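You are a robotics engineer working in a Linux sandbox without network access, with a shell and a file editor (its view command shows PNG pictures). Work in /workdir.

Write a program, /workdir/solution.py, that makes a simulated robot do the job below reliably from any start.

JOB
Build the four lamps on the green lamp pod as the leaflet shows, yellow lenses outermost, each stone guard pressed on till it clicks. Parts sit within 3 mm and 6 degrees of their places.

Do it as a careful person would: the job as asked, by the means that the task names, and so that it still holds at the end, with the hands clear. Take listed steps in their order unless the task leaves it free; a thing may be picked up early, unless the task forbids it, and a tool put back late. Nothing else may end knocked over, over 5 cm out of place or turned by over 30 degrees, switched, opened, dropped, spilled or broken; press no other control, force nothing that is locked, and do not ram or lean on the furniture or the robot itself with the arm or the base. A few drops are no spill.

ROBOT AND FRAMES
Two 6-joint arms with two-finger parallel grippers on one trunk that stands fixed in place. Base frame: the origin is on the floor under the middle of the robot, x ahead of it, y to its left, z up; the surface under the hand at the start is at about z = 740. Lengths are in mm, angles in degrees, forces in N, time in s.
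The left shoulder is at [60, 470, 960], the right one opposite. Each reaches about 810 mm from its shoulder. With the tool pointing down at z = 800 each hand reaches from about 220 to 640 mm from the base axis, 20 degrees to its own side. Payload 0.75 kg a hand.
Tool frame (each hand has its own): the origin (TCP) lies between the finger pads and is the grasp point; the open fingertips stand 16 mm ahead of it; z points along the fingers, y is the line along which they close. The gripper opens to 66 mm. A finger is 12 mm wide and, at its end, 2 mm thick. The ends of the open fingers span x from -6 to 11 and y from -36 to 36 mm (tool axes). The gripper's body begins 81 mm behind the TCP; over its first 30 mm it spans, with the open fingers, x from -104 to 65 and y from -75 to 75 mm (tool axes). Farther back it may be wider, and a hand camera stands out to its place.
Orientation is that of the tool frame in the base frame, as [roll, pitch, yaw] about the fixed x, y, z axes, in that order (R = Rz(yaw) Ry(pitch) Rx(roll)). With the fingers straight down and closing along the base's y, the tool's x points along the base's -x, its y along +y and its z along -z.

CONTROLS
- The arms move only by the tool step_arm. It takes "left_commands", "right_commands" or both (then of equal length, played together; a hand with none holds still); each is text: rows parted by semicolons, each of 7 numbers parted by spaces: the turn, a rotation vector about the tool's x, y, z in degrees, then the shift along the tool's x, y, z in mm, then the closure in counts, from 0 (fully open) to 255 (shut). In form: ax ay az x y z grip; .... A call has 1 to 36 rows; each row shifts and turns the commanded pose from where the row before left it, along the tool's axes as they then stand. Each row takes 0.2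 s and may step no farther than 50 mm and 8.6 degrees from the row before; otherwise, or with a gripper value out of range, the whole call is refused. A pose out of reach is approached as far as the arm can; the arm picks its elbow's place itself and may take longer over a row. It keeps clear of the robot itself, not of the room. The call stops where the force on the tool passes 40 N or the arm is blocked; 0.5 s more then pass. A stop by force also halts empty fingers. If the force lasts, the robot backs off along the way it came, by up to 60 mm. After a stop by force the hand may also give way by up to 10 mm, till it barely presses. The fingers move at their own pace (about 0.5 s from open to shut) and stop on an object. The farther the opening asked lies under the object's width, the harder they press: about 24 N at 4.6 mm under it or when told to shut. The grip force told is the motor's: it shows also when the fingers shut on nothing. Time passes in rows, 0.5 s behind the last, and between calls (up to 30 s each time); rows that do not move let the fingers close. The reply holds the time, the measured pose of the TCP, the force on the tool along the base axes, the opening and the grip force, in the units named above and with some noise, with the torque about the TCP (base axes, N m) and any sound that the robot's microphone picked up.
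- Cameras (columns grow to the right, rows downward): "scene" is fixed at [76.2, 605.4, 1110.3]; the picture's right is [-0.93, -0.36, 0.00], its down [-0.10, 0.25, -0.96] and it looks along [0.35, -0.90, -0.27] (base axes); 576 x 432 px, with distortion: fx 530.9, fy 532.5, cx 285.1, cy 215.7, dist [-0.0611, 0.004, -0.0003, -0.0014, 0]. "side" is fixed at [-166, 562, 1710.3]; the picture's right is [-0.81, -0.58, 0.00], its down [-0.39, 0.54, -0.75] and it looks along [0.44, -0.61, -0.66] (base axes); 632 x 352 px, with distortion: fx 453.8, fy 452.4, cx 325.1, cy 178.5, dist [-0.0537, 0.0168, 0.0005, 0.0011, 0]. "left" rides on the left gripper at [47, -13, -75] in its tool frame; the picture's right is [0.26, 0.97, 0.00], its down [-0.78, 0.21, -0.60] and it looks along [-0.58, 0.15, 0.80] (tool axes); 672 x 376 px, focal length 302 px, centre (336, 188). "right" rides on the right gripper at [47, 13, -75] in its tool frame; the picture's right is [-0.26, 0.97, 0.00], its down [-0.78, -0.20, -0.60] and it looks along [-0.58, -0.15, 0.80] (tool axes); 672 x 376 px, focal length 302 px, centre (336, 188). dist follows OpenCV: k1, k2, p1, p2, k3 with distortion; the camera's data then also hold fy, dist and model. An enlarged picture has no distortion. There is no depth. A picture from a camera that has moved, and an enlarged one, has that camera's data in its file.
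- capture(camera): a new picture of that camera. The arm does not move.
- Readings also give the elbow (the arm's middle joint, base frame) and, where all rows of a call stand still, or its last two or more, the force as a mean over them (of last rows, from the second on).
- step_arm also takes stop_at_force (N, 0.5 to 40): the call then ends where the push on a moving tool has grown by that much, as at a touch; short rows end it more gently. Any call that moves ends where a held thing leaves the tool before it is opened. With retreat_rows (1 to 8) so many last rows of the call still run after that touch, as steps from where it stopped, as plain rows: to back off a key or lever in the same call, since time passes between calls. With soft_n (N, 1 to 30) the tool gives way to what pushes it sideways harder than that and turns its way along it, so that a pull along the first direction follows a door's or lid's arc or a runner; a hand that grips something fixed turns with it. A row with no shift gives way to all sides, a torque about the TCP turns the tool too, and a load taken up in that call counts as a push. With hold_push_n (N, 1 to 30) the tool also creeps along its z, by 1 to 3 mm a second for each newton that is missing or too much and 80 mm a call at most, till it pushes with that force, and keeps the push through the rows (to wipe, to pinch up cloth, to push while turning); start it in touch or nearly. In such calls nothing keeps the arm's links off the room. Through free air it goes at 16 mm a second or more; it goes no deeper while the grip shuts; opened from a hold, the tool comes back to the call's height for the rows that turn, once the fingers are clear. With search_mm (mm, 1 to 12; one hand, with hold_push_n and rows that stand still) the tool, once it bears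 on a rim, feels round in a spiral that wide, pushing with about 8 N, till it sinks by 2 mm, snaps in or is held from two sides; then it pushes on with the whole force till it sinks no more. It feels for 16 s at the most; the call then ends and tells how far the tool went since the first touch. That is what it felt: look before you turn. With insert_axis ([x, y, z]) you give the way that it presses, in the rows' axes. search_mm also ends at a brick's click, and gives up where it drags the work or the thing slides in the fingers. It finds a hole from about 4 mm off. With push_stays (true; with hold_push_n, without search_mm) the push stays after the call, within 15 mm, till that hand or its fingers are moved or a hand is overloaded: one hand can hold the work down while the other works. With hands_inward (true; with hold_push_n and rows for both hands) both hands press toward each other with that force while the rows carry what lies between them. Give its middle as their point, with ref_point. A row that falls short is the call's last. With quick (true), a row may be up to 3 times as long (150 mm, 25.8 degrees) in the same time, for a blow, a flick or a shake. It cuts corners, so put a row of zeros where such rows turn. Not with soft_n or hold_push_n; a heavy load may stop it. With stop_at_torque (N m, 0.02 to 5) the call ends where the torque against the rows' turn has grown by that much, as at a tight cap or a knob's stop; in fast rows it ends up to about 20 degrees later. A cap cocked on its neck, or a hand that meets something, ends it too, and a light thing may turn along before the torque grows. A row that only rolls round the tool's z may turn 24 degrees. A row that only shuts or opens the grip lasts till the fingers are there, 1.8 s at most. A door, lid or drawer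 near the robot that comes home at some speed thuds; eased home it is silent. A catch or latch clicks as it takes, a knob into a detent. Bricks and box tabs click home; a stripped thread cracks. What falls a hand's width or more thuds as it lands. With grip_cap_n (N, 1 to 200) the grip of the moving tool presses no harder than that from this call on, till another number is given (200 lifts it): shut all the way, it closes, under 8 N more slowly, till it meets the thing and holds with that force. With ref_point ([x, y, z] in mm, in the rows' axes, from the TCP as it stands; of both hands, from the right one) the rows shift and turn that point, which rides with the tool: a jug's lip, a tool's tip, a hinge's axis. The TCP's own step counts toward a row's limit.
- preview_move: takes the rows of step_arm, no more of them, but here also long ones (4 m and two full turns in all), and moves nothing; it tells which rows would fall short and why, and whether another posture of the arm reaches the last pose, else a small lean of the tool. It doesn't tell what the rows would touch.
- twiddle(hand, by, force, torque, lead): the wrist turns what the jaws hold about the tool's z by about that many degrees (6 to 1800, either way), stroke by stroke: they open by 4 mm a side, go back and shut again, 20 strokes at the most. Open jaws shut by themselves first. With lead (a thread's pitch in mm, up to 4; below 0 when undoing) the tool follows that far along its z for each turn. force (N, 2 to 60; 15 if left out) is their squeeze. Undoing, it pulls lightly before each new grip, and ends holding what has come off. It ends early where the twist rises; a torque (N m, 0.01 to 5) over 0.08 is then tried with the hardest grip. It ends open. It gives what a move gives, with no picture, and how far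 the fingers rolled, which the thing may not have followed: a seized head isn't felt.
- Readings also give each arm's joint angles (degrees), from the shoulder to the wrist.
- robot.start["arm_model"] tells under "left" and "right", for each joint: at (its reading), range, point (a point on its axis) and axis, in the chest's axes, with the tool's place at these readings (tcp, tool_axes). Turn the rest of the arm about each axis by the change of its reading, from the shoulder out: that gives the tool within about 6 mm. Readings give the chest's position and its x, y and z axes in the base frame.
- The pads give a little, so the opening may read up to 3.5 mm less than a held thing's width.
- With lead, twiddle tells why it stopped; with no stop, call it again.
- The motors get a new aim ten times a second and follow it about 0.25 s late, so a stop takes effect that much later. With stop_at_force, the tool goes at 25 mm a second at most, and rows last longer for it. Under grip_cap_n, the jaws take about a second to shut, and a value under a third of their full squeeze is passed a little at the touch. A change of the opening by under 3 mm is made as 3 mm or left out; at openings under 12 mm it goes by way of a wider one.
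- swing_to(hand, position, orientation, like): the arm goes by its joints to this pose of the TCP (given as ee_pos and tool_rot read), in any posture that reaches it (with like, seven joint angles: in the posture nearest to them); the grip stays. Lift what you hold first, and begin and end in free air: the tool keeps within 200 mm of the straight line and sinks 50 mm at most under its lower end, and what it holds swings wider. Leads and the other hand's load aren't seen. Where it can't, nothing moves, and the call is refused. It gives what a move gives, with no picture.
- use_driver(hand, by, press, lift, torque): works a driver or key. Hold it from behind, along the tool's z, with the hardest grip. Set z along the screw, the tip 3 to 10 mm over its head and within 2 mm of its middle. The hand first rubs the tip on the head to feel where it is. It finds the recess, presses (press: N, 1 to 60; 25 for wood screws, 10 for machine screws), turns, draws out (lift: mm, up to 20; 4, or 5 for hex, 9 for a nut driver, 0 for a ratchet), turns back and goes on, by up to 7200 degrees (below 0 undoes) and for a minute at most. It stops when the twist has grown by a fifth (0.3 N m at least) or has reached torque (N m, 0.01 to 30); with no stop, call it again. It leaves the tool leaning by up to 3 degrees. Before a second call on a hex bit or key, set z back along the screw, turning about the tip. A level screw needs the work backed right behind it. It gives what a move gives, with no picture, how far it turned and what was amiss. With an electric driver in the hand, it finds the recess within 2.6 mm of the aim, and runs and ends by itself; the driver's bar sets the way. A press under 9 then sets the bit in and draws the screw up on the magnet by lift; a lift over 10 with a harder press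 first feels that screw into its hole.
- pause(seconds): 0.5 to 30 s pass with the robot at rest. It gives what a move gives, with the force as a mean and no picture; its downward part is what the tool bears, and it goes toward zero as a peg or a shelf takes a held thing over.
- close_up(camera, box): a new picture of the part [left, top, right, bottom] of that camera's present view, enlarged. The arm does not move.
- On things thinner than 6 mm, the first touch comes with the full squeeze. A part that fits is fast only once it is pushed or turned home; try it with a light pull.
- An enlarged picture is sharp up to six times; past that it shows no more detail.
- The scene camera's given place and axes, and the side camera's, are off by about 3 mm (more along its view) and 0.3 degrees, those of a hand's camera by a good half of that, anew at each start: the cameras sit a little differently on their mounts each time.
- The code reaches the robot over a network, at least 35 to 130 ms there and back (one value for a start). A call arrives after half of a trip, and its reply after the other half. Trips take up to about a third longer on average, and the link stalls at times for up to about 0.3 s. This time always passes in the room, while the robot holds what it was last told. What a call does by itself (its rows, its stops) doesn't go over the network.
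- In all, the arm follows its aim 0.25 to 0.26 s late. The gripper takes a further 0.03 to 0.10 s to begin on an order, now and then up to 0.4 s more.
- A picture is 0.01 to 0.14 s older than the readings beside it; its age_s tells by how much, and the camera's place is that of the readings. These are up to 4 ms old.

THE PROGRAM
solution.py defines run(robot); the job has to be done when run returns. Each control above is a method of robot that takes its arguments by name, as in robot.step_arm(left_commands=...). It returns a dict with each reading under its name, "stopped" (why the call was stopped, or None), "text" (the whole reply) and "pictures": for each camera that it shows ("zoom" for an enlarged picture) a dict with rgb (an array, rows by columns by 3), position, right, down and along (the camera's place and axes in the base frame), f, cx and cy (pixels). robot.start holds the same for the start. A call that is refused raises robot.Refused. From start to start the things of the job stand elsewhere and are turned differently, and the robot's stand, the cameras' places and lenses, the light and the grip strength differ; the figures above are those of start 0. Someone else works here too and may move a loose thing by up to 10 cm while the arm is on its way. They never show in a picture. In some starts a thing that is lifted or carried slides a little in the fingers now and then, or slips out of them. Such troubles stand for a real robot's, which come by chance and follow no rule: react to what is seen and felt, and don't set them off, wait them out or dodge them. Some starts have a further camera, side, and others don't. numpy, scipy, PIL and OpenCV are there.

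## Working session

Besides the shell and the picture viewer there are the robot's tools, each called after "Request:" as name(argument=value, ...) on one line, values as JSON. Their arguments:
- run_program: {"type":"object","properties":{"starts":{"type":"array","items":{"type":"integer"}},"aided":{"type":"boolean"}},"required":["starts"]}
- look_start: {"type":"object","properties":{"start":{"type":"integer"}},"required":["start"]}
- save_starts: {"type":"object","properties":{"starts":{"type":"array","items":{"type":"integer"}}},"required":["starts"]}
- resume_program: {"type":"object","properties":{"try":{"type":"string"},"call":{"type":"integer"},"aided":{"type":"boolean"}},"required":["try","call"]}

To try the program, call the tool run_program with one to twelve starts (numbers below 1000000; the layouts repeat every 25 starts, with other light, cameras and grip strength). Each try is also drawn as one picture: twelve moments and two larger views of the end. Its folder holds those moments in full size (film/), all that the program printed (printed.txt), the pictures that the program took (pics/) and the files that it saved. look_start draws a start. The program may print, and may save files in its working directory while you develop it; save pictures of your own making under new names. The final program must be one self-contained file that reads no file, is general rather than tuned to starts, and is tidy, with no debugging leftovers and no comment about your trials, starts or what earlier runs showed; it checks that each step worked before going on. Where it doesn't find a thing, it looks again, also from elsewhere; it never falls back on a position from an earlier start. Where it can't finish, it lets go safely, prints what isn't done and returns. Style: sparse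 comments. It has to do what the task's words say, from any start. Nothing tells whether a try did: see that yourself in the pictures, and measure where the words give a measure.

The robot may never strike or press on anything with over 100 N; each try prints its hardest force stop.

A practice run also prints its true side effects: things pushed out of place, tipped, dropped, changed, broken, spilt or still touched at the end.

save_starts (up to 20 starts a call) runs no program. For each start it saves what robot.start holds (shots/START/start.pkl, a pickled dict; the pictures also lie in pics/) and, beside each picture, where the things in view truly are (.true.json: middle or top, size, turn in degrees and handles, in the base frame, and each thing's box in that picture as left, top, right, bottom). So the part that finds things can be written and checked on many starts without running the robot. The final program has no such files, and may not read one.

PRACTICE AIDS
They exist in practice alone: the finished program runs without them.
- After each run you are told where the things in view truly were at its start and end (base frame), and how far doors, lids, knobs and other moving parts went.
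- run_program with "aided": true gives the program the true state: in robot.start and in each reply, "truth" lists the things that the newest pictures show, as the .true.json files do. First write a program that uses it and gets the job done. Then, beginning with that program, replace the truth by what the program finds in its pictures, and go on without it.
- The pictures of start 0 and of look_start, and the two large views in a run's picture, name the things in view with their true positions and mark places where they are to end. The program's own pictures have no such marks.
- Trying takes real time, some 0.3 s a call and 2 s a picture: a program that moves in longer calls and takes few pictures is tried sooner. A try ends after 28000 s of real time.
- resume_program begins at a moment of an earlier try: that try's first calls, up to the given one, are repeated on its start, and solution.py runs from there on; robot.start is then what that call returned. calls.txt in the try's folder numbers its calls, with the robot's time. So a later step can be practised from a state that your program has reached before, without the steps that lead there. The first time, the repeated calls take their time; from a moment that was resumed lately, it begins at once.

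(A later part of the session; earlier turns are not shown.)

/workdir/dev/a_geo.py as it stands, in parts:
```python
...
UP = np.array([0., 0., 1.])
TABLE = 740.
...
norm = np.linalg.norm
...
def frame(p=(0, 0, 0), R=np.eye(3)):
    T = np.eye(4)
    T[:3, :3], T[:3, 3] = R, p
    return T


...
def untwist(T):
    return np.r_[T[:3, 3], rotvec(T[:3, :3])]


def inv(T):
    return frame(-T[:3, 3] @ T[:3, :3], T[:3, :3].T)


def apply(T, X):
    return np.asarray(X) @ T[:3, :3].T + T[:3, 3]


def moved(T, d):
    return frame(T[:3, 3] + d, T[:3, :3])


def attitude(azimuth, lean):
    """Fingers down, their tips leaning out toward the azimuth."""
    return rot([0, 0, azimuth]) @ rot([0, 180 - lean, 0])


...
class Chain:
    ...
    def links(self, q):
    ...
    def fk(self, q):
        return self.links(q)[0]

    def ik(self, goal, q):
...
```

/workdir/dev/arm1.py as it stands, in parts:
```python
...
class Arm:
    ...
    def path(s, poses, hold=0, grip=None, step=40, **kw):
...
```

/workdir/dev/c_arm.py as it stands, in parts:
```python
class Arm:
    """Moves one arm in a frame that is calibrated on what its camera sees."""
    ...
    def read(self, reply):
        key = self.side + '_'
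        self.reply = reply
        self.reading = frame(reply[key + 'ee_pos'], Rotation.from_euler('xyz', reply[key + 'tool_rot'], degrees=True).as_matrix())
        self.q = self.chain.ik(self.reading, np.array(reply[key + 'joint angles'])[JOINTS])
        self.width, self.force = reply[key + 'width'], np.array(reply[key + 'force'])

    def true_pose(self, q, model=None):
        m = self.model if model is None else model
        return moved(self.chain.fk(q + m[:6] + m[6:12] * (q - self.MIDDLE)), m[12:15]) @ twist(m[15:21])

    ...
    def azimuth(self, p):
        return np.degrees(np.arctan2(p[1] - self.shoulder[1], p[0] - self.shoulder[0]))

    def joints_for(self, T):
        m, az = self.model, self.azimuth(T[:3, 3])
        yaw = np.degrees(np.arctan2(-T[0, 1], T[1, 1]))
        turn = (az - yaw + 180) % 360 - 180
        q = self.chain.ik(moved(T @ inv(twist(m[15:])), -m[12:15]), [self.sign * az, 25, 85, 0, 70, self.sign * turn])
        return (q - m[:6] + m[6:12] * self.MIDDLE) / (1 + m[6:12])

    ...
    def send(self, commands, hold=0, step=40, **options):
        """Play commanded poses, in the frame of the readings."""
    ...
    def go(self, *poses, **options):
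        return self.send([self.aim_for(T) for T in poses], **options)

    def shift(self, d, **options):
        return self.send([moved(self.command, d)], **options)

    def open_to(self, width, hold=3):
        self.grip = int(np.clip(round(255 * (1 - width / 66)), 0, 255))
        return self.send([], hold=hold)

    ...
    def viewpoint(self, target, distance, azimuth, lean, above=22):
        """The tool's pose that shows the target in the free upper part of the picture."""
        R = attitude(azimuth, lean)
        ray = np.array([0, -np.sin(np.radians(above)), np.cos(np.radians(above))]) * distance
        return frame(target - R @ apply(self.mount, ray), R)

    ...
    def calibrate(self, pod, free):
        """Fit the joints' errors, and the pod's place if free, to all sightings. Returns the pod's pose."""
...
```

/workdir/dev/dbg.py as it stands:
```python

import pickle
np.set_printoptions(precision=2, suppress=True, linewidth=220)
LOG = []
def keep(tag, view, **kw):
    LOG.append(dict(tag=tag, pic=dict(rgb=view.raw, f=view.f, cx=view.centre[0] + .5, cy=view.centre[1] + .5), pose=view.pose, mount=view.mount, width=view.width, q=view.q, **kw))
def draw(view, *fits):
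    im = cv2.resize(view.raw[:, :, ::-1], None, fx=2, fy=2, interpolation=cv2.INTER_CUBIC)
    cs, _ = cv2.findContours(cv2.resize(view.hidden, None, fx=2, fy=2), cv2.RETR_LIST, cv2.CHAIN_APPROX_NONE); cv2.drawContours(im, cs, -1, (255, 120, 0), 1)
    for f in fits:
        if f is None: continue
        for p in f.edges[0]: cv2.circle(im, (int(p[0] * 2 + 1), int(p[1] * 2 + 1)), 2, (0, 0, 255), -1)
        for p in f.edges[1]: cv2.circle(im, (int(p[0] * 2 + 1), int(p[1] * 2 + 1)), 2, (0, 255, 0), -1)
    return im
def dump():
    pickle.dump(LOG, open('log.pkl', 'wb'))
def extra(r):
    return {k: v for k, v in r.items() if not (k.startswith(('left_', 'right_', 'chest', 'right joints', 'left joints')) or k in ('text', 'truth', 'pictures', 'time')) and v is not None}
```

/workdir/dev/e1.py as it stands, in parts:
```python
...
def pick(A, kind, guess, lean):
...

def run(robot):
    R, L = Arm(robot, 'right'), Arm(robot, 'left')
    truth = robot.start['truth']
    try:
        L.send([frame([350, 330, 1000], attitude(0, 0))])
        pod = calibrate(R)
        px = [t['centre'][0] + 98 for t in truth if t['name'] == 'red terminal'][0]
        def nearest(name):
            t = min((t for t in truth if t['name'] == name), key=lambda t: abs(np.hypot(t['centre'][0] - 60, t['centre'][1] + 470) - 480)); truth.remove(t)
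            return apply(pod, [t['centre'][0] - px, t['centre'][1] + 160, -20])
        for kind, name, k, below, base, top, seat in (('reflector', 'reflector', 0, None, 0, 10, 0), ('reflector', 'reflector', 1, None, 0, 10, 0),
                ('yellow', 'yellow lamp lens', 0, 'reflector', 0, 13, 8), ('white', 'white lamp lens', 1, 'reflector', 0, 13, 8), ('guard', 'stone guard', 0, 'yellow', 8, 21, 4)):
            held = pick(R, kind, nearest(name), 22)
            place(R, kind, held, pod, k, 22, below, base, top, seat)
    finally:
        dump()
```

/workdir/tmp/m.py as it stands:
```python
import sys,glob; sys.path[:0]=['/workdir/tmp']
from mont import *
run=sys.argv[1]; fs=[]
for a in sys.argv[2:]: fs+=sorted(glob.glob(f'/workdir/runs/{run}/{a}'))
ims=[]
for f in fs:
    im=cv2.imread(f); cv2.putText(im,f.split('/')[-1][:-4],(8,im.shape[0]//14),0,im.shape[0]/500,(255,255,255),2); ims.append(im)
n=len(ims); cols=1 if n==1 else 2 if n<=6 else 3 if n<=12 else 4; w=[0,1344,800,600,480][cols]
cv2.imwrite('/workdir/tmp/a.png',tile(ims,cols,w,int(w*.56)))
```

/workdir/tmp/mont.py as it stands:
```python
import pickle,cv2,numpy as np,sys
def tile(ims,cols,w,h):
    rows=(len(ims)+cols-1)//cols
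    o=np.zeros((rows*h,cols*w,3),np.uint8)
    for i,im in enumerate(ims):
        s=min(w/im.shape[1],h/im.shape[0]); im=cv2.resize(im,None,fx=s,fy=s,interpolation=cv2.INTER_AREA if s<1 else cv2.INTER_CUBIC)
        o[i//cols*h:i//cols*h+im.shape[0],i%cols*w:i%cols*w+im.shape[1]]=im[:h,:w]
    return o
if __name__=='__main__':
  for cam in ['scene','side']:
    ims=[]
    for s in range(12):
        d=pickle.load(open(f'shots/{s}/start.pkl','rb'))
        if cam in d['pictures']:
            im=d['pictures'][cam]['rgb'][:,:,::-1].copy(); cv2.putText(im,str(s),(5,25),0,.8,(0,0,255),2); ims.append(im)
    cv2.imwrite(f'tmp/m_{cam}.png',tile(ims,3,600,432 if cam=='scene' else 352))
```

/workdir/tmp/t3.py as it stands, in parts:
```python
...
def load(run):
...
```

View /workdir/tmp/a.png

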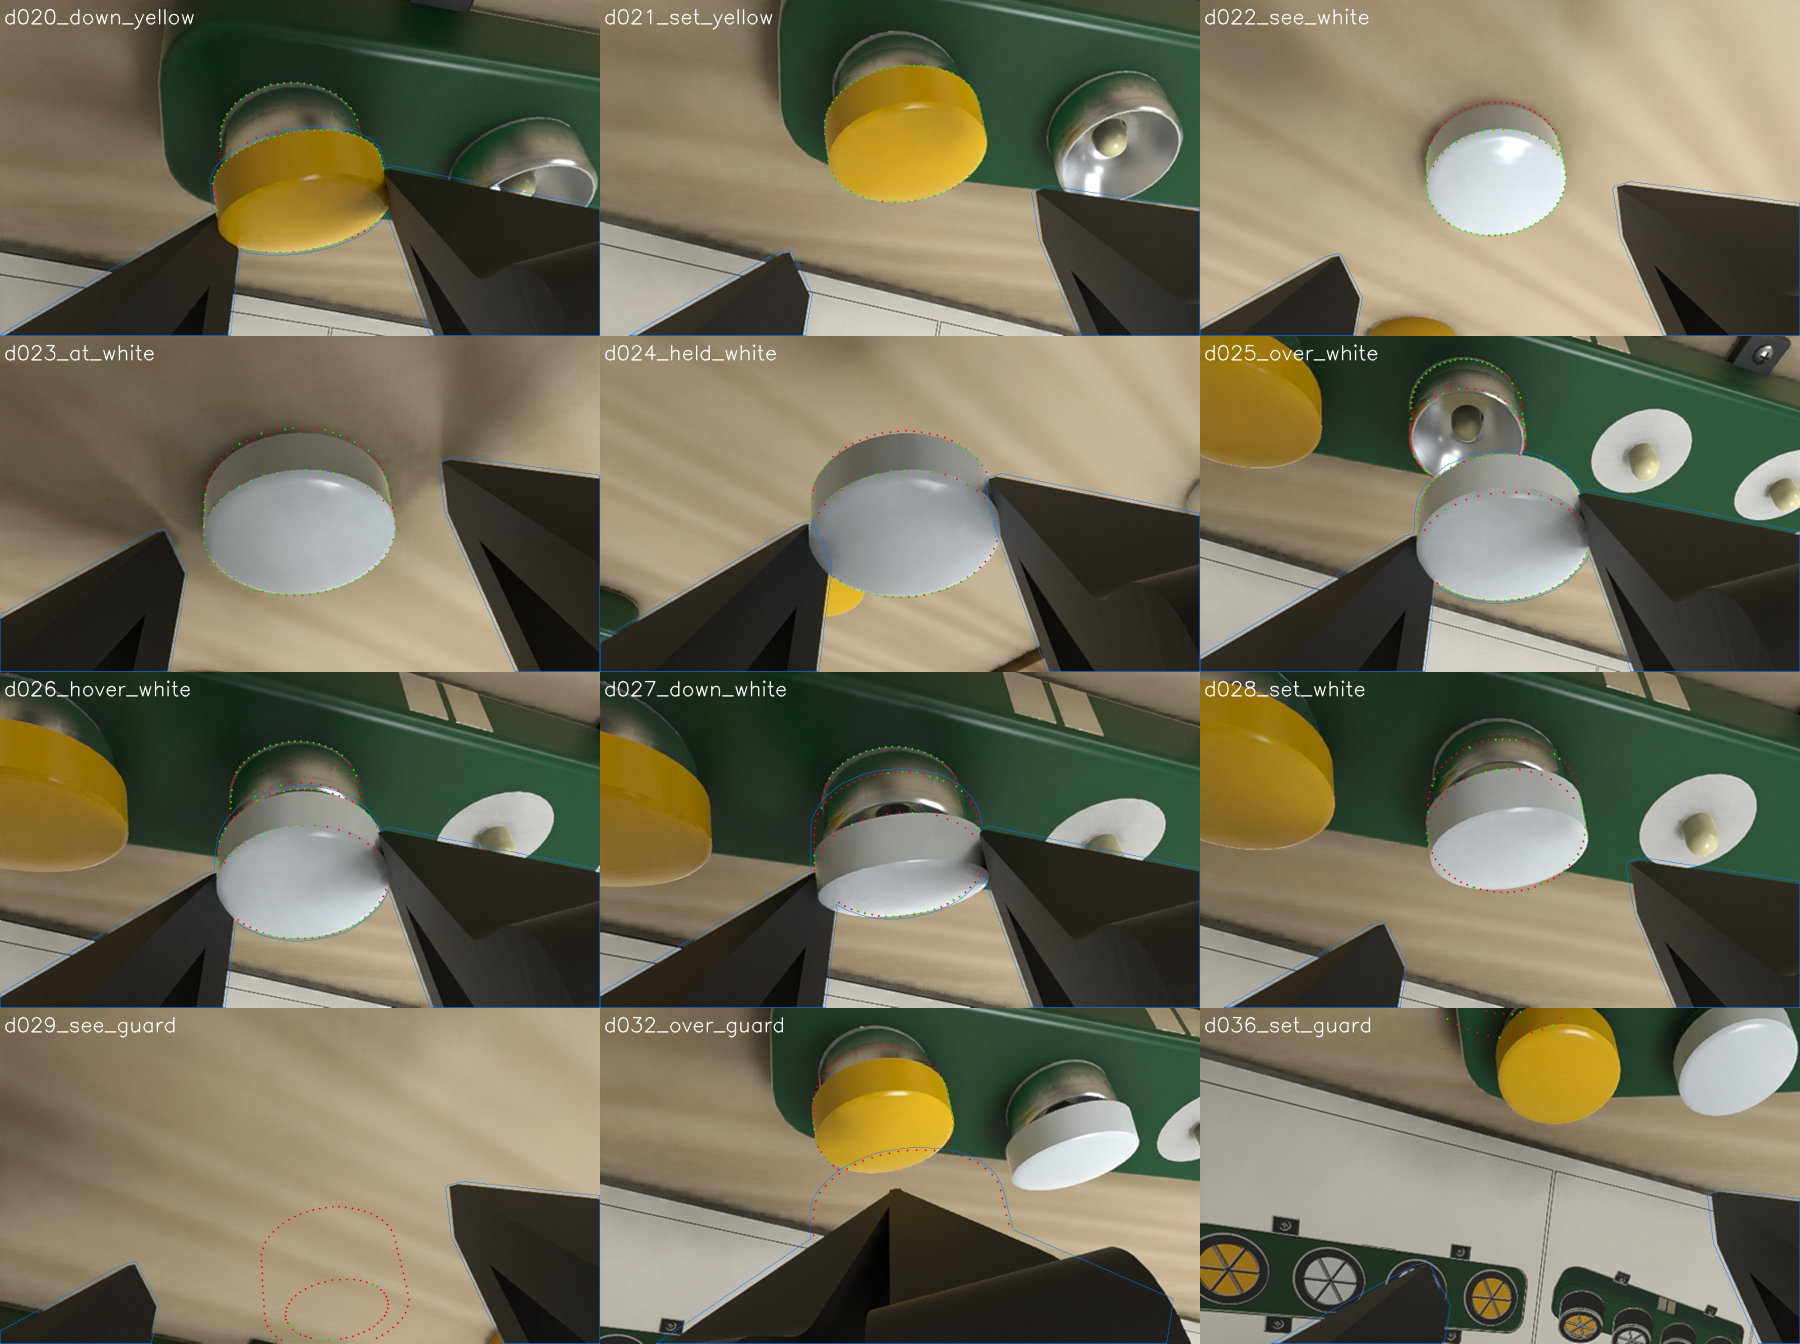

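```bash
cd /workdir; cat > tmp/k1.py <<'E'
for f in ('a_geo','b_vis','c_arm','dbg'): exec(open(f'dev/{f}.py').read())
class Rb: pass
for run in ('006_start8','006_start4','007_start4','008_start29','008_start33'):
  log=pickle.load(open(f'runs/{run}/log.pkl','rb')); rb=Rb(); rb.start=log[0][4]; A=Arm(rb,'right'); X=[];Y=[]
  for l in log:
    if l[0]=='move' and l[1]=='right':
        A.read(l[4]); qc=A.chain.ik(frame(l[2],l[3]),A.q); T,ax,pt=A.chain.links(A.q)
        tau=np.cross(ax,(T[:3,3]-pt)/1000)@A.force+ax@np.array(l[4]['right_wrist_torque'])
        if abs(qc-A.q).max()<3: X.append(np.radians(qc-A.q)); Y.append(-tau)
  X=np.array(X);Y=np.array(Y); print(run,len(X))
  for j in range(6):
    k,b=np.polyfit(X[:,j],Y[:,j],1); print('  j',j,'k %.1f b %.2f r %.2f'%(k,b,np.corrcoef(X[:,j],Y[:,j])[0,1]),'lag range',np.degrees(np.percentile(X[:,j],[5,50,95])),'tau',np.percentile(Y[:,j],[5,50,95]))
for r in (500,560,600,640,670,700,720):
    print(r,end=': ')
    for lean in (0,10,20,30,40,50,60,70):
        R=attitude(0,lean); T=frame(np.array([60+r,-470,781.])-R@[3,0,15.7],R); q=A.joints_for(T); ok=norm(untwist(inv(T)@A.true_pose(q)))<.5
        print('%d:(%.0f %.0f %.0f)'%(lean,q[1],q[2],q[4]) if ok else '',end=' ')
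    print()
E
python tmp/k1.py
```

```text
006_start8 98
  j 0 k 27.9 b 0.01 r 0.28 lag range [-0.24  0.03  0.34] tau [-0.49  0.02  0.63]
  j 1 k 45.2 b -0.27 r 0.44 lag range [-1.14 -0.46  0.5 ] tau [-2.54 -0.51  1.58]
  j 2 k 223.1 b 0.80 r 0.80 lag range [-0.97 -0.16  0.4 ] tau [-3.67  0.13  2.85]
  j 3 k 5.3 b -0.07 r 0.28 lag range [0.05 0.51 1.49] tau [-0.26  0.01  0.19]
  j 4 k 30.1 b -0.15 r 0.09 lag range [-0.21  0.21  0.56] tau [-2.4   0.06  1.89]
  j 5 k 2.0 b 0.01 r 0.18 lag range [-1.06 -0.38  0.11] tau [-0.11 -0.    0.11]
006_start4 98
  j 0 k 30.3 b -0.07 r 0.48 lag range [-0.36 -0.02  0.65] tau [-0.65 -0.06  0.52]
  j 1 k 61.2 b 0.01 r 0.64 lag range [-1.41 -0.18  0.51] tau [-2.26 -0.4   1.53]
  j 2 k 134.2 b -0.59 r 0.58 lag range [-0.6   0.01  0.95] tau [-3.11 -0.93  2.45]
  j 3 k 5.0 b -0.03 r 0.19 lag range [-0.26  0.32  0.81] tau [-0.26  0.    0.24]
  j 4 k -15.6 b -0.34 r -0.06 lag range [-0.93 -0.46  0.03] tau [-2.26 -0.11  1.67]
  j 5 k 6.9 b 0.01 r 0.56 lag range [-0.62  0.02  0.63] tau [-0.12  0.01  0.12]
007_start4 94
  j 0 k 28.5 b -0.02 r 0.12 lag range [0.05 0.15 0.26] tau [-0.37  0.06  0.47]
  j 1 k 62.1 b 0.41 r 0.50 lag range [-0.84 -0.26 -0.01] tau [-0.82  0.11  0.8 ]
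  j 2 k 24.4 b -0.89 r 0.09 lag range [-0.16  0.24  0.49] tau [-2.48 -0.98  0.99]
  j 3 k 15.9 b -0.08 r 0.49 lag range [0.04 0.29 0.6 ] tau [-0.17  0.02  0.17]
  j 4 k 72.1 b -0.00 r 0.55 lag range [-0.89 -0.42 -0.02] tau [-1.45 -0.66  0.43]
  j 5 k -4.5 b -0.02 r -0.11 lag range [-0.33 -0.24 -0.08] tau [-0.12 -0.    0.08]
008_start29 166
  j 0 k 63.1 b -0.13 r 0.72 lag range [-0.24  0.36  0.48] tau [-0.43  0.2   0.68]
  j 1 k 32.4 b 0.59 r 0.35 lag range [-1.75 -0.04  0.43] tau [-1.11  0.65  1.83]
  j 2 k 227.0 b -1.53 r 0.86 lag range [-0.23  0.48  0.89] tau [-3.02  0.67  2.66]
  j 3 k -23.5 b 0.15 r -0.44 lag range [0.06 0.21 0.47] tau [-0.15  0.08  0.23]
  j 4 k -51.1 b -0.82 r -0.12 lag range [-0.92 -0.72 -0.44] tau [-2.16  0.01  2.05]
  j 5 k 9.7 b -0.01 r 0.82 lag range [-0.28  0.33  0.54] tau [-0.07  0.05  0.1 ]
008_start33 166
  j 0 k 51.5 b -0.06 r 0.55 lag range [-0.19  0.26  0.43] tau [-0.45  0.11  0.65]
  j 1 k 20.6 b 0.37 r 0.23 lag range [-1.57  0.19  0.79] tau [-1.41  0.57  1.82]
  j 2 k 232.0 b -1.02 r 0.85 lag range [-0.42  0.17  0.94] tau [-3.68 -0.03  3.2 ]
  j 3 k -32.4 b 0.28 r -0.40 lag range [0.32 0.41 0.56] tau [-0.15  0.06  0.2 ]
  j 4 k -86.2 b -1.28 r -0.20 lag range [-0.95 -0.69 -0.34] tau [-2.54 -0.29  2.42]
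  j 5 k 8.4 b 0.03 r 0.72 lag range [-0.48 -0.02  0.36] tau [-0.08  0.04  0.09]
500: 0:(41 79 60) 10:(35 90 44) 20:(31 101 28) 30:(29 110 11) 40:(28 117 -6) 50:(30 123 -23) 60:(34 127 -41) 70:(40 128 -58) 
560: 0:(54 54 72) 10:(46 71 54) 20:(40 83 36) 30:(37 94 19) 40:(35 102 2) 50:(36 109 -15) 60:(39 113 -32) 70:(43 115 -49) 
600: 0:(71 20 89) 10:(55 53 62) 20:(47 69 43) 30:(43 82 25) 40:(41 91 8) 50:(41 99 -9) 60:(43 103 -26) 70:(47 106 -42) 
640:   20:(57 51 52) 30:(50 67 33) 40:(47 79 15) 50:(46 87 -3) 60:(47 92 -20) 70:(50 95 -36) 
670:   20:(68 28 64) 30:(57 54 40) 40:(52 68 20) 50:(50 77 2) 60:(51 83 -15) 70:(54 87 -30) 
700:    30:(67 33 50) 40:(59 54 27) 50:(56 66 8) 60:(56 73 -9) 70:(58 77 -25) 
720:     40:(65 42 33) 50:(60 57 13) 60:(59 66 -5) 70:(61 70 -21) 
```

```bash
cd /workdir; python - <<'E'
s=open('dev/e1.py').read()
open('dev/e0.py','w').write(s[:s.index('def run(robot)')])
E
cat > dev/e2.py <<'E'
def run(robot):
    R, L = Arm(robot, 'right'), Arm(robot, 'left')
    truth = robot.start['truth']
    try:
        L.send([frame([250, 420, 900], attitude(0, 0))])
        pod = calibrate(R)
        px = [t['centre'][0] + 98 for t in truth if t['name'] == 'red terminal'][0]
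        def nearest(name):
            truth = robot.capture(camera='side')['truth']
            t = min((t for t in truth if t['name'] == name), key=lambda t: abs(np.hypot(t['centre'][0] - 60, t['centre'][1] + 470) - 480))
            return apply(pod, [t['centre'][0] - px, t['centre'][1] + 160, -20])
        sc = robot.start['pictures']['scene']; eye = sc['position']; print(eye, sc['along'])
        for kind, name in (('reflector', 'reflector'), ('yellow', 'yellow lamp lens'), ('guard', 'stone guard')):
            g = nearest(name); R.go(R.viewpoint(g, 200, R.azimuth(g), 15)); g = nearest(name)
            held = pick(R, kind, g, 15); back = R.command.copy()
            p = np.array([330, -60, 930.]); d = eye - p; az = np.degrees(np.arctan2(d[1], d[0])); el = np.degrees(np.arcsin(d[2] / norm(d)))
            for j, e in enumerate((el, el - 45, el - 90)):
                T = frame(p, attitude(az, 90 + 15 + e)); yaw = az
                R.send([frame(p, attitude(az, 30))] * (j == 0) + [T], hold=3)
                c = (apply(R.pose @ held, [0, 0, 4]) - eye) @ np.array([sc['right'], sc['down'], sc['along']]).T; u = c[:2] / c[2] * sc['f'] + [sc['cx'], sc['cy']]
                robot.close_up(camera='scene', box=[int(u[0] - 48), int(u[1] - 36), int(u[0] + 48), int(u[1] + 36)])
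            R.send([frame(p, attitude(az, 30)), back]); R.shift(-70 * UP, step=10, hold=2); R.open_to(60); R.shift(70 * UP)
        D = []
        R.grip = 255
        for p, lean in (([470, -470, TABLE], 0), ([560, -470, TABLE], 15)):
            Rm = attitude(R.azimuth(p), lean); T = frame(p - Rm @ [3, 0, 16], Rm)
            R.go(moved(T, 50 * UP)); R.go(moved(T, -3 * UP), step=10, hold=2); q0 = R.q.copy(); K = np.array([80, 80, 80, 10, 10, 10.])
            for F in ([0, 0, -5], [0, 0, -10], [0, 0, -20], [0, 4, -20], [0, -4, -20], [4, 0, -20], [-4, 0, -20], [0, 0, -27], [0, 0, -12], [0, 0, -3]):
                Tt, ax, pt = R.chain.links(q0); tip = apply(Tt, [3, 0, 16]); tau = np.cross(ax, (tip - pt) / 1000) @ F
                qc = q0 + np.degrees(tau / K); R.send([R.chain.fk(qc)], step=10, hold=3)
                D.append((q0, qc, R.q.copy(), R.force, R.reply['right_wrist_torque'], F))
                print(F, 'f', R.force, 'tip', apply(R.reading, [3, 0, 16]) - tip, 'dq', R.q - q0, 'lag', qc - R.q, extra(R.reply))
            R.go(moved(T, 50 * UP))
        LOG.append(dict(tag='press', D=D, chain=vars(R.chain)))
    finally:
        dump()
E
cat dev/a_geo.py dev/b_vis.py dev/c_arm.py dev/dbg.py dev/e0.py dev/e2.py > solution.py
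```

```text
(no output)
```

Request:
run_program(starts=[4], aided=true)

```text
start 4: the program ran to its end; ended at 172 s after 109 calls; force stops 2, the hardest at 45 N; side effects: none; picture: runs/010_start4/film.png
truly, at the start (base frame, mm): reflector middle [382.0, 39.0, 746.0], turned 91.0 degrees; yellow lamp lens middle [503.0, -363.0, 746.0], turned 85.0 degrees; reflector middle [336.0, -185.0, 746.0], turned 91.0 degrees; white lamp lens middle [254.0, -165.0, 746.0], turned -104.0 degrees; reflector middle [313.0, 82.0, 746.0], turned -53.0 degrees; white lamp lens middle [351.0, -41.0, 746.0], turned -151.0 degrees; reflector middle [357.0, -390.0, 746.0], turned -179.0 degrees; yellow lamp lens middle [436.0, -6.0, 746.0], turned 171.0 degrees; stone guard middle [406.0, -134.0, 750.0], turned -66.0 degrees; stone guard middle [374.0, -303.0, 750.0], turned -12.0 degrees; stone guard middle [436.0, -224.0, 750.0], turned 84.0 degrees; stone guard middle [300.0, -413.0, 750.0], turned -94.0 degrees; red terminal middle [417.0, 145.0, 767.0], turned -90.0 degrees; black terminal middle [463.0, 145.0, 767.0], turned -90.0 degrees; lamp pod middle [515.0, -160.0, 755.0], turned -90.0 degrees; terminal board middle [462.0, 145.0, 746.0], turned -90.0 degrees
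truly, at the end (base frame, mm): reflector middle [382.0, 39.0, 746.0], turned 91.0 degrees; yellow lamp lens middle [505.0, -359.0, 746.0], turned 85.0 degrees; reflector middle [339.0, -182.0, 746.0], turned 91.0 degrees; white lamp lens middle [254.0, -165.0, 746.0], turned -104.0 degrees; reflector middle [313.0, 82.0, 746.0], turned -53.0 degrees; white lamp lens middle [351.0, -41.0, 746.0], turned -151.0 degrees; reflector middle [357.0, -390.0, 746.0], turned -179.0 degrees; yellow lamp lens middle [436.0, -6.0, 746.0], turned 171.0 degrees; stone guard middle [404.0, -127.0, 750.0], turned -65.0 degrees; stone guard middle [374.0, -303.0, 750.0], turned -12.0 degrees; stone guard middle [436.0, -224.0, 750.0], turned 84.0 degrees; stone guard middle [300.0, -413.0, 750.0], turned -94.0 degrees; cell strap middle [325.0, 340.0, 749.0], turned -90.0 degrees; green cell middle [405.0, 407.0, 759.0], turned -90.0 degrees; green cell middle [405.0, 453.0, 759.0], turned -90.0 degrees; green cell middle [405.0, 361.0, 759.0], turned -90.0 degrees
assed its limit at 45 N (the readings are from after the stop); the commanded pose is now the measured one', 'stops so far': '2, the hardest at 45 N', 'stopped in row 5 (right hand)': 'the force on the tool passed its limit at 45 N (the readings are from after the stop); the commanded pose is now the measured one'}
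[0, 0, -12] f [-0.3  0.1 -4.3] tip [ 7.58 -2.77 29.05] dq [-0.42 -3.42 -1.17  0.07  3.59 -0.17] lag [ 0.42  6.95  2.87 -0.05 -3.77  0.17] {'stops so far': '2, the hardest at 45 N'}
[0, 0, -3] f [-0.2  0.  -4.9] tip [26.16 -2.42 51.92] dq [-0.46 -5.45 -3.09  0.28  4.04 -0.25] lag [ 0.46  6.33  3.52 -0.27 -4.09  0.25] {'stops so far': '2, the hardest at 45 N'}
[0, 0, -5] f [ 0.5 -1.  -4.1] tip [ 2.53 -1.41 41.91] dq [-0.14 -3.59 -2.86  0.05  6.34 -0.03] lag [ 0.14  5.51  4.04 -0.02 -4.07  0.03] {'stops so far': '2, the hardest at 45 N'}
[0, 0, -10] f [0.3 0.8 1.9] tip [-8.62 -0.2  32.95] dq [-0.16 -3.23 -2.4   0.6   8.55 -0.23] lag [ 0.16  7.08  4.77 -0.53 -3.99  0.23] {'stops so far': '2, the hardest at 45 N'}
[0, 0, -20] f [0.5 0.6 2.3] tip [-49.85  -0.83 -16.54] dq [-0.2   0.31  0.23  0.49 13.1  -0.32] lag [ 0.2   7.4   4.52 -0.35 -3.98  0.32] {'stops so far': '2, the hardest at 45 N'}
[0, 4, -20] f [ 0.3 -0.1  2.5] tip [-51.65  13.73 -17.93] dq [ 0.75  0.38  0.38  2.78 13.22  0.07] lag [ 0.79  7.32  4.36  0.22 -4.16 -0.  ] {'stops so far': '2, the hardest at 45 N'}
[0, -4, -20] f [-3.8  0.3  1.3] tip [-53.12 -19.93 -19.22] dq [-1.61  0.43  0.58 -2.03 13.18 -0.42] lag [ 0.07  7.27  4.17 -0.69 -4.01  0.36] {'stops so far': '2, the hardest at 45 N'}
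[4, 0, -20] f [-6.5 -1.1  0.5] tip [-31.77  -4.73 -12.63] dq [-0.66  0.44 -0.22  0.55  8.91 -0.47] lag [ 0.66  6.87  3.92 -0.44 -4.39  0.47] {'stops so far': '2, the hardest at 45 N'}
[-4, 0, -20] f [2.1 1.  0.6] tip [-77.55  -4.43 -27.2 ] dq [-0.6   0.43  2.01  0.37 17.19  0.02] lag [ 0.6   7.67  3.78 -0.21 -3.48 -0.01] {'stops so far': '2, the hardest at 45 N'}
[0, 0, -27] f [-0.8  0.5  2.6] tip [-83.24  -3.8  -45.64] dq [-0.59  2.43  2.6   0.56 16.   -0.29] lag [ 0.59  7.96  3.81 -0.37 -3.7   0.3 ] {'stops so far': '2, the hardest at 45 N'}
[0, 0, -12] f [ 0.3  0.4 -3.8] tip [-25.36  -4.87   5.6 ] dq [-0.59 -1.27 -0.88  0.29  9.47 -0.  ] lag [ 0.59  5.9   3.73 -0.21 -4.    0.01] {'stops so far': '2, the hardest at 45 N'}
[0, 0, -3] f [ 2.6  0.2 -4.4] tip [10.85 -5.01 53.43] dq [-0.56 -4.01 -3.99  0.2   6.   -0.11] lag [ 0.56  5.17  4.7  -0.18 -4.64  0.11] {'stops so far': '2, the hardest at 45 N'}
```

```bash
cd /workdir; grep -v '^pod' runs/010_start4/printed.txt | head -32 | cut -c1-190; python tmp/m.py 010_start4 'pics/*zoom.png' >/dev/null; python - <<'E'
import sys,glob; sys.path[:0]=['/workdir/tmp']
from mont import *
ims=[cv2.imread(f) for f in sorted(glob.glob('/workdir/runs/010_start4/pics/*zoom.png'))]
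ims=[(255*(i/255.)**.7).astype(np.uint8) for i in ims if i.shape[1]!=672]
cv2.imwrite('/workdir/tmp/a.png',tile(ims,3,576,432))
E
```

```text
[ 0.02  0.4   0.11  0.99 -1.17  2.01] [ 514.77 -157.5   760.      0.      0.      0.1 ]
[  92.1  618.5 1128.9] [ 0.3  -0.9  -0.31]
reflector seen [ 338.61 -182.46  736.52   -0.97    1.38    0.  ] 0.52 1.0
  settle [-2.18  0.07 -2.  ] [ 0.23  1.08 -0.72] [ 0.43  0.22 -0.32  0.47 -0.42 -0.06]
  down err [ 0.99 -0.07  0.64] [-2.3 -4.   3.4]
  at [ 337.9  -183.19  738.78   -1.76    1.88    0.01] 0.55
  grip 28.5 30.8 {}
  held [ 0.54 -0.17  0.7   0.07  2.67  0.  ] 0.78 0.72 28.5 [0.17 0.09 0.18 0.45 0.27 0.01]
yellow seen [ 503.11 -360.06  740.24    0.17    0.45   -0.  ] 0.99 1.0
  settle [-1.   -2.53 -0.11] [ 0.59 -1.42  0.29] [-0.23  0.28 -1.01] [ 0.18  0.13 -0.04 -0.13 -0.55  0.15]
  down err [-0.05 -0.52  0.74] [-4.9 -2.5  2.7]
  at [ 503.12 -360.14  740.35    0.32    1.09    0.  ] 0.89
  grip 34.0 30.9 {}
  held [ 0.76 -0.01 -0.42  0.37  0.67  0.  ] 0.95 0.78 34.0 [0.23 0.08 0.25 0.47 0.59 0.01]
guard seen [ 406.99 -132.18  738.46   -0.18    0.39    0.  ] 0.76 1.0
  settle [-3.12  1.94  1.27] [ 1.43 -0.28  0.78] [-0.59 -0.09 -0.22] [ 0.34 -0.19  0.22  0.47 -0.68 -0.13]
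  down err [0.97 0.91 1.14] [-3.6 -4.4  3.5]
  at [ 406.49 -132.49  739.04   -0.15    0.51   -0.  ] 0.68
  grip 40.5 31.0 {}
  held [ 1.96 -0.07  0.52  0.29 -0.64 -0.  ] 0.78 0.88 40.5 [0.09 0.07 0.12 0.23 0.18 0.01]
[0, 0, -5] f [-4.2 -1.4 19.4] tip [ 0.01 -0.17 -0.08] dq [-0.07  0.16 -0.3   0.13  0.44  0.03] lag [ 0.07  1.31  1.01 -0.12 -0.52 -0.03] {}
[0, 0, -10] f [-5.6 -1.4 32.5] tip [ 0.11 -0.21 -0.08] dq [-0.18  0.18 -0.33  0.43  0.47 -0.2 ] lag [ 0.18  2.77  1.75 -0.41 -0.62  0.2 ] {}
[0, 0, -20] f [-2.1  0.7  0.8] tip [-0.11  3.04 -0.08] dq [ 0.33  0.2  -0.38  0.27  0.59 -0.08] lag [-0.33  5.68  3.21 -0.24 -0.9   0.08] {'stopped': 'stopped in row 3 (right hand): the forc
[0, 4, -20] f [-0.8 -0.2  0.6] tip [-0.3  13.3   0.03] dq [ 0.68  0.16 -0.3   3.27  0.48 -0.04] lag [ 0.49  5.71  3.11  0.11 -0.87  0.11] {'stops so far': '1, the hardest at 42 N'}
[0, -4, -20] f [0.8 0.  0.1] tip [  0.75 -12.75   0.02] dq [-1.02  0.19 -0.37 -2.11  0.39 -0.56] lag [-0.16  5.7   3.22 -1.19 -0.62  0.49] {'stops so far': '1, the hardest at 42 N'}
[4, 0, -20] f [-0.8 -1.5 -1.9] tip [24.99 -3.51  3.89] dq [-0.63  0.19 -1.3   0.38 -4.18 -0.51] lag [ 0.61  5.06  2.87 -0.4  -1.07  0.51] {'stops so far': '1, the hardest at 42 N'}
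[-4, 0, -20] f [ 4.6 -1.   5.5] tip [-18.66  -2.63   0.61] dq [-0.45  0.03  0.05  0.28  4.83 -0.24] lag [ 0.47  6.48  4.03 -0.18 -0.19  0.25] {'stops so far': '1, the hardest at 42 N'}
[0, 0, -27] f [-0.9  1.1  3. ] tip [-18.84  -2.52   0.35] dq [-0.45 -0.37  0.87  0.33  3.61 -0.28] lag [ 0.45  8.31  2.94 -0.28 -4.02  0.28] {'stopped': 'stopped in row 5 (right hand): the f
[0, 0, -12] f [-0.3  0.1 -4.3] tip [ 7.58 -2.77 29.05] dq [-0.42 -3.42 -1.17  0.07  3.59 -0.17] lag [ 0.42  6.95  2.87 -0.05 -3.77  0.17] {'stops so far': '2, the hardest at 45 N'}
[0, 0, -3] f [-0.2  0.  -4.9] tip [26.16 -2.42 51.92] dq [-0.46 -5.45 -3.09  0.28  4.04 -0.25] lag [ 0.46  6.33  3.52 -0.27 -4.09  0.25] {'stops so far': '2, the hardest at 45 N'}
[0, 0, -5] f [ 0.5 -1.  -4.1] tip [ 2.53 -1.41 41.91] dq [-0.14 -3.59 -2.86  0.05  6.34 -0.03] lag [ 0.14  5.51  4.04 -0.02 -4.07  0.03] {'stops so far': '2, the hardest at 45 N'}
[0, 0, -10] f [0.3 0.8 1.9] tip [-8.62 -0.2  32.95] dq [-0.16 -3.23 -2.4   0.6   8.55 -0.23] lag [ 0.16  7.08  4.77 -0.53 -3.99  0.23] {'stops so far': '2, the hardest at 45 N'}
```

View /workdir/tmp/a.png

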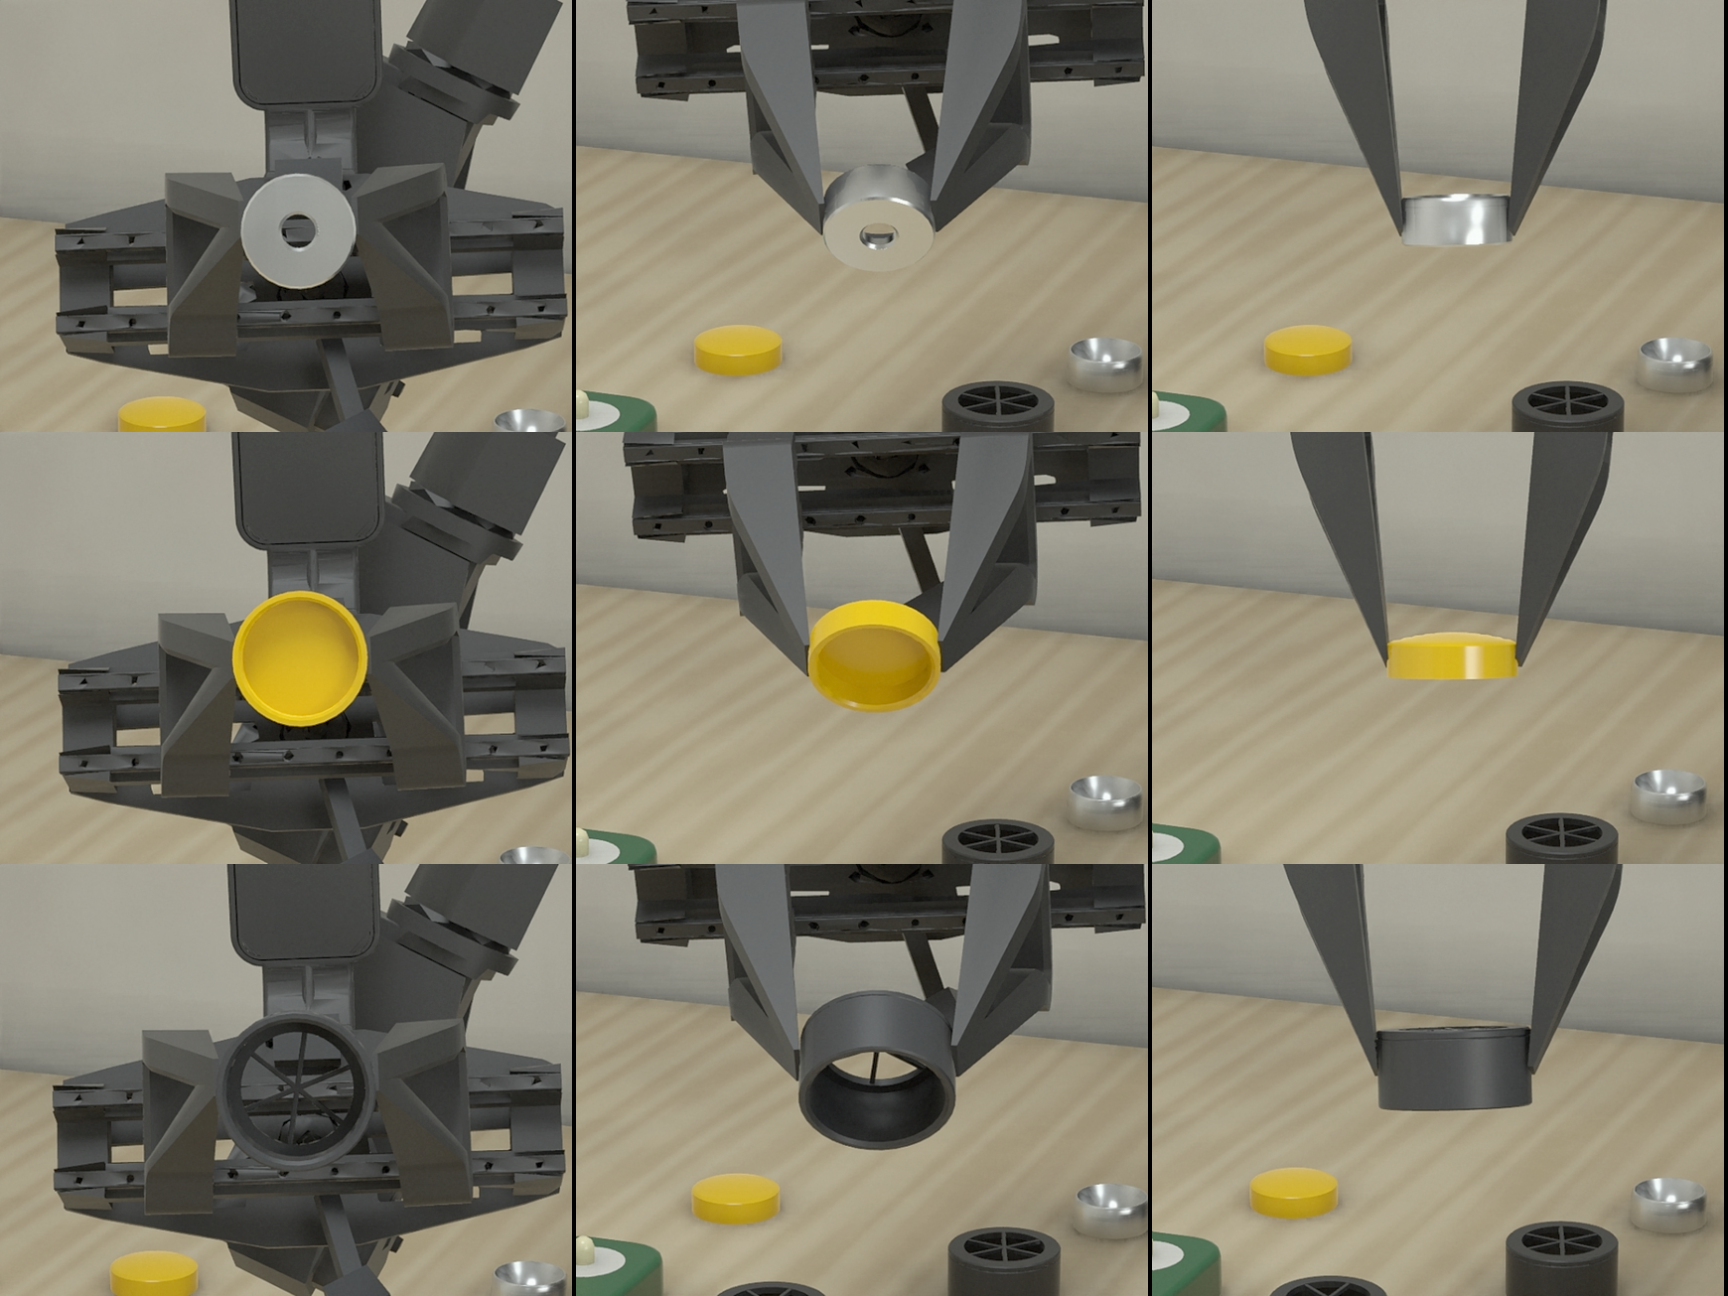

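```bash
cd /workdir; python - <<'E'
import sys,glob; sys.path[:0]=['/workdir/tmp']
from mont import *
im=cv2.imread('tmp/a.png'); C=[(299,231),(878,220),(1455,220),(300,658),(874,657),(1452,657),(297,1090),(877,1070),(1455,1068)]
o=[cv2.resize(im[y-85:y+85,x-90:x+90],None,fx=3,fy=3,interpolation=cv2.INTER_CUBIC) for x,y in C]
o=[cv2.normalize(i,None,0,255,cv2.NORM_MINMAX) for i in o]
cv2.imwrite('tmp/b.png',tile(o,3,540,510))
E
```

```text
(no output)
```

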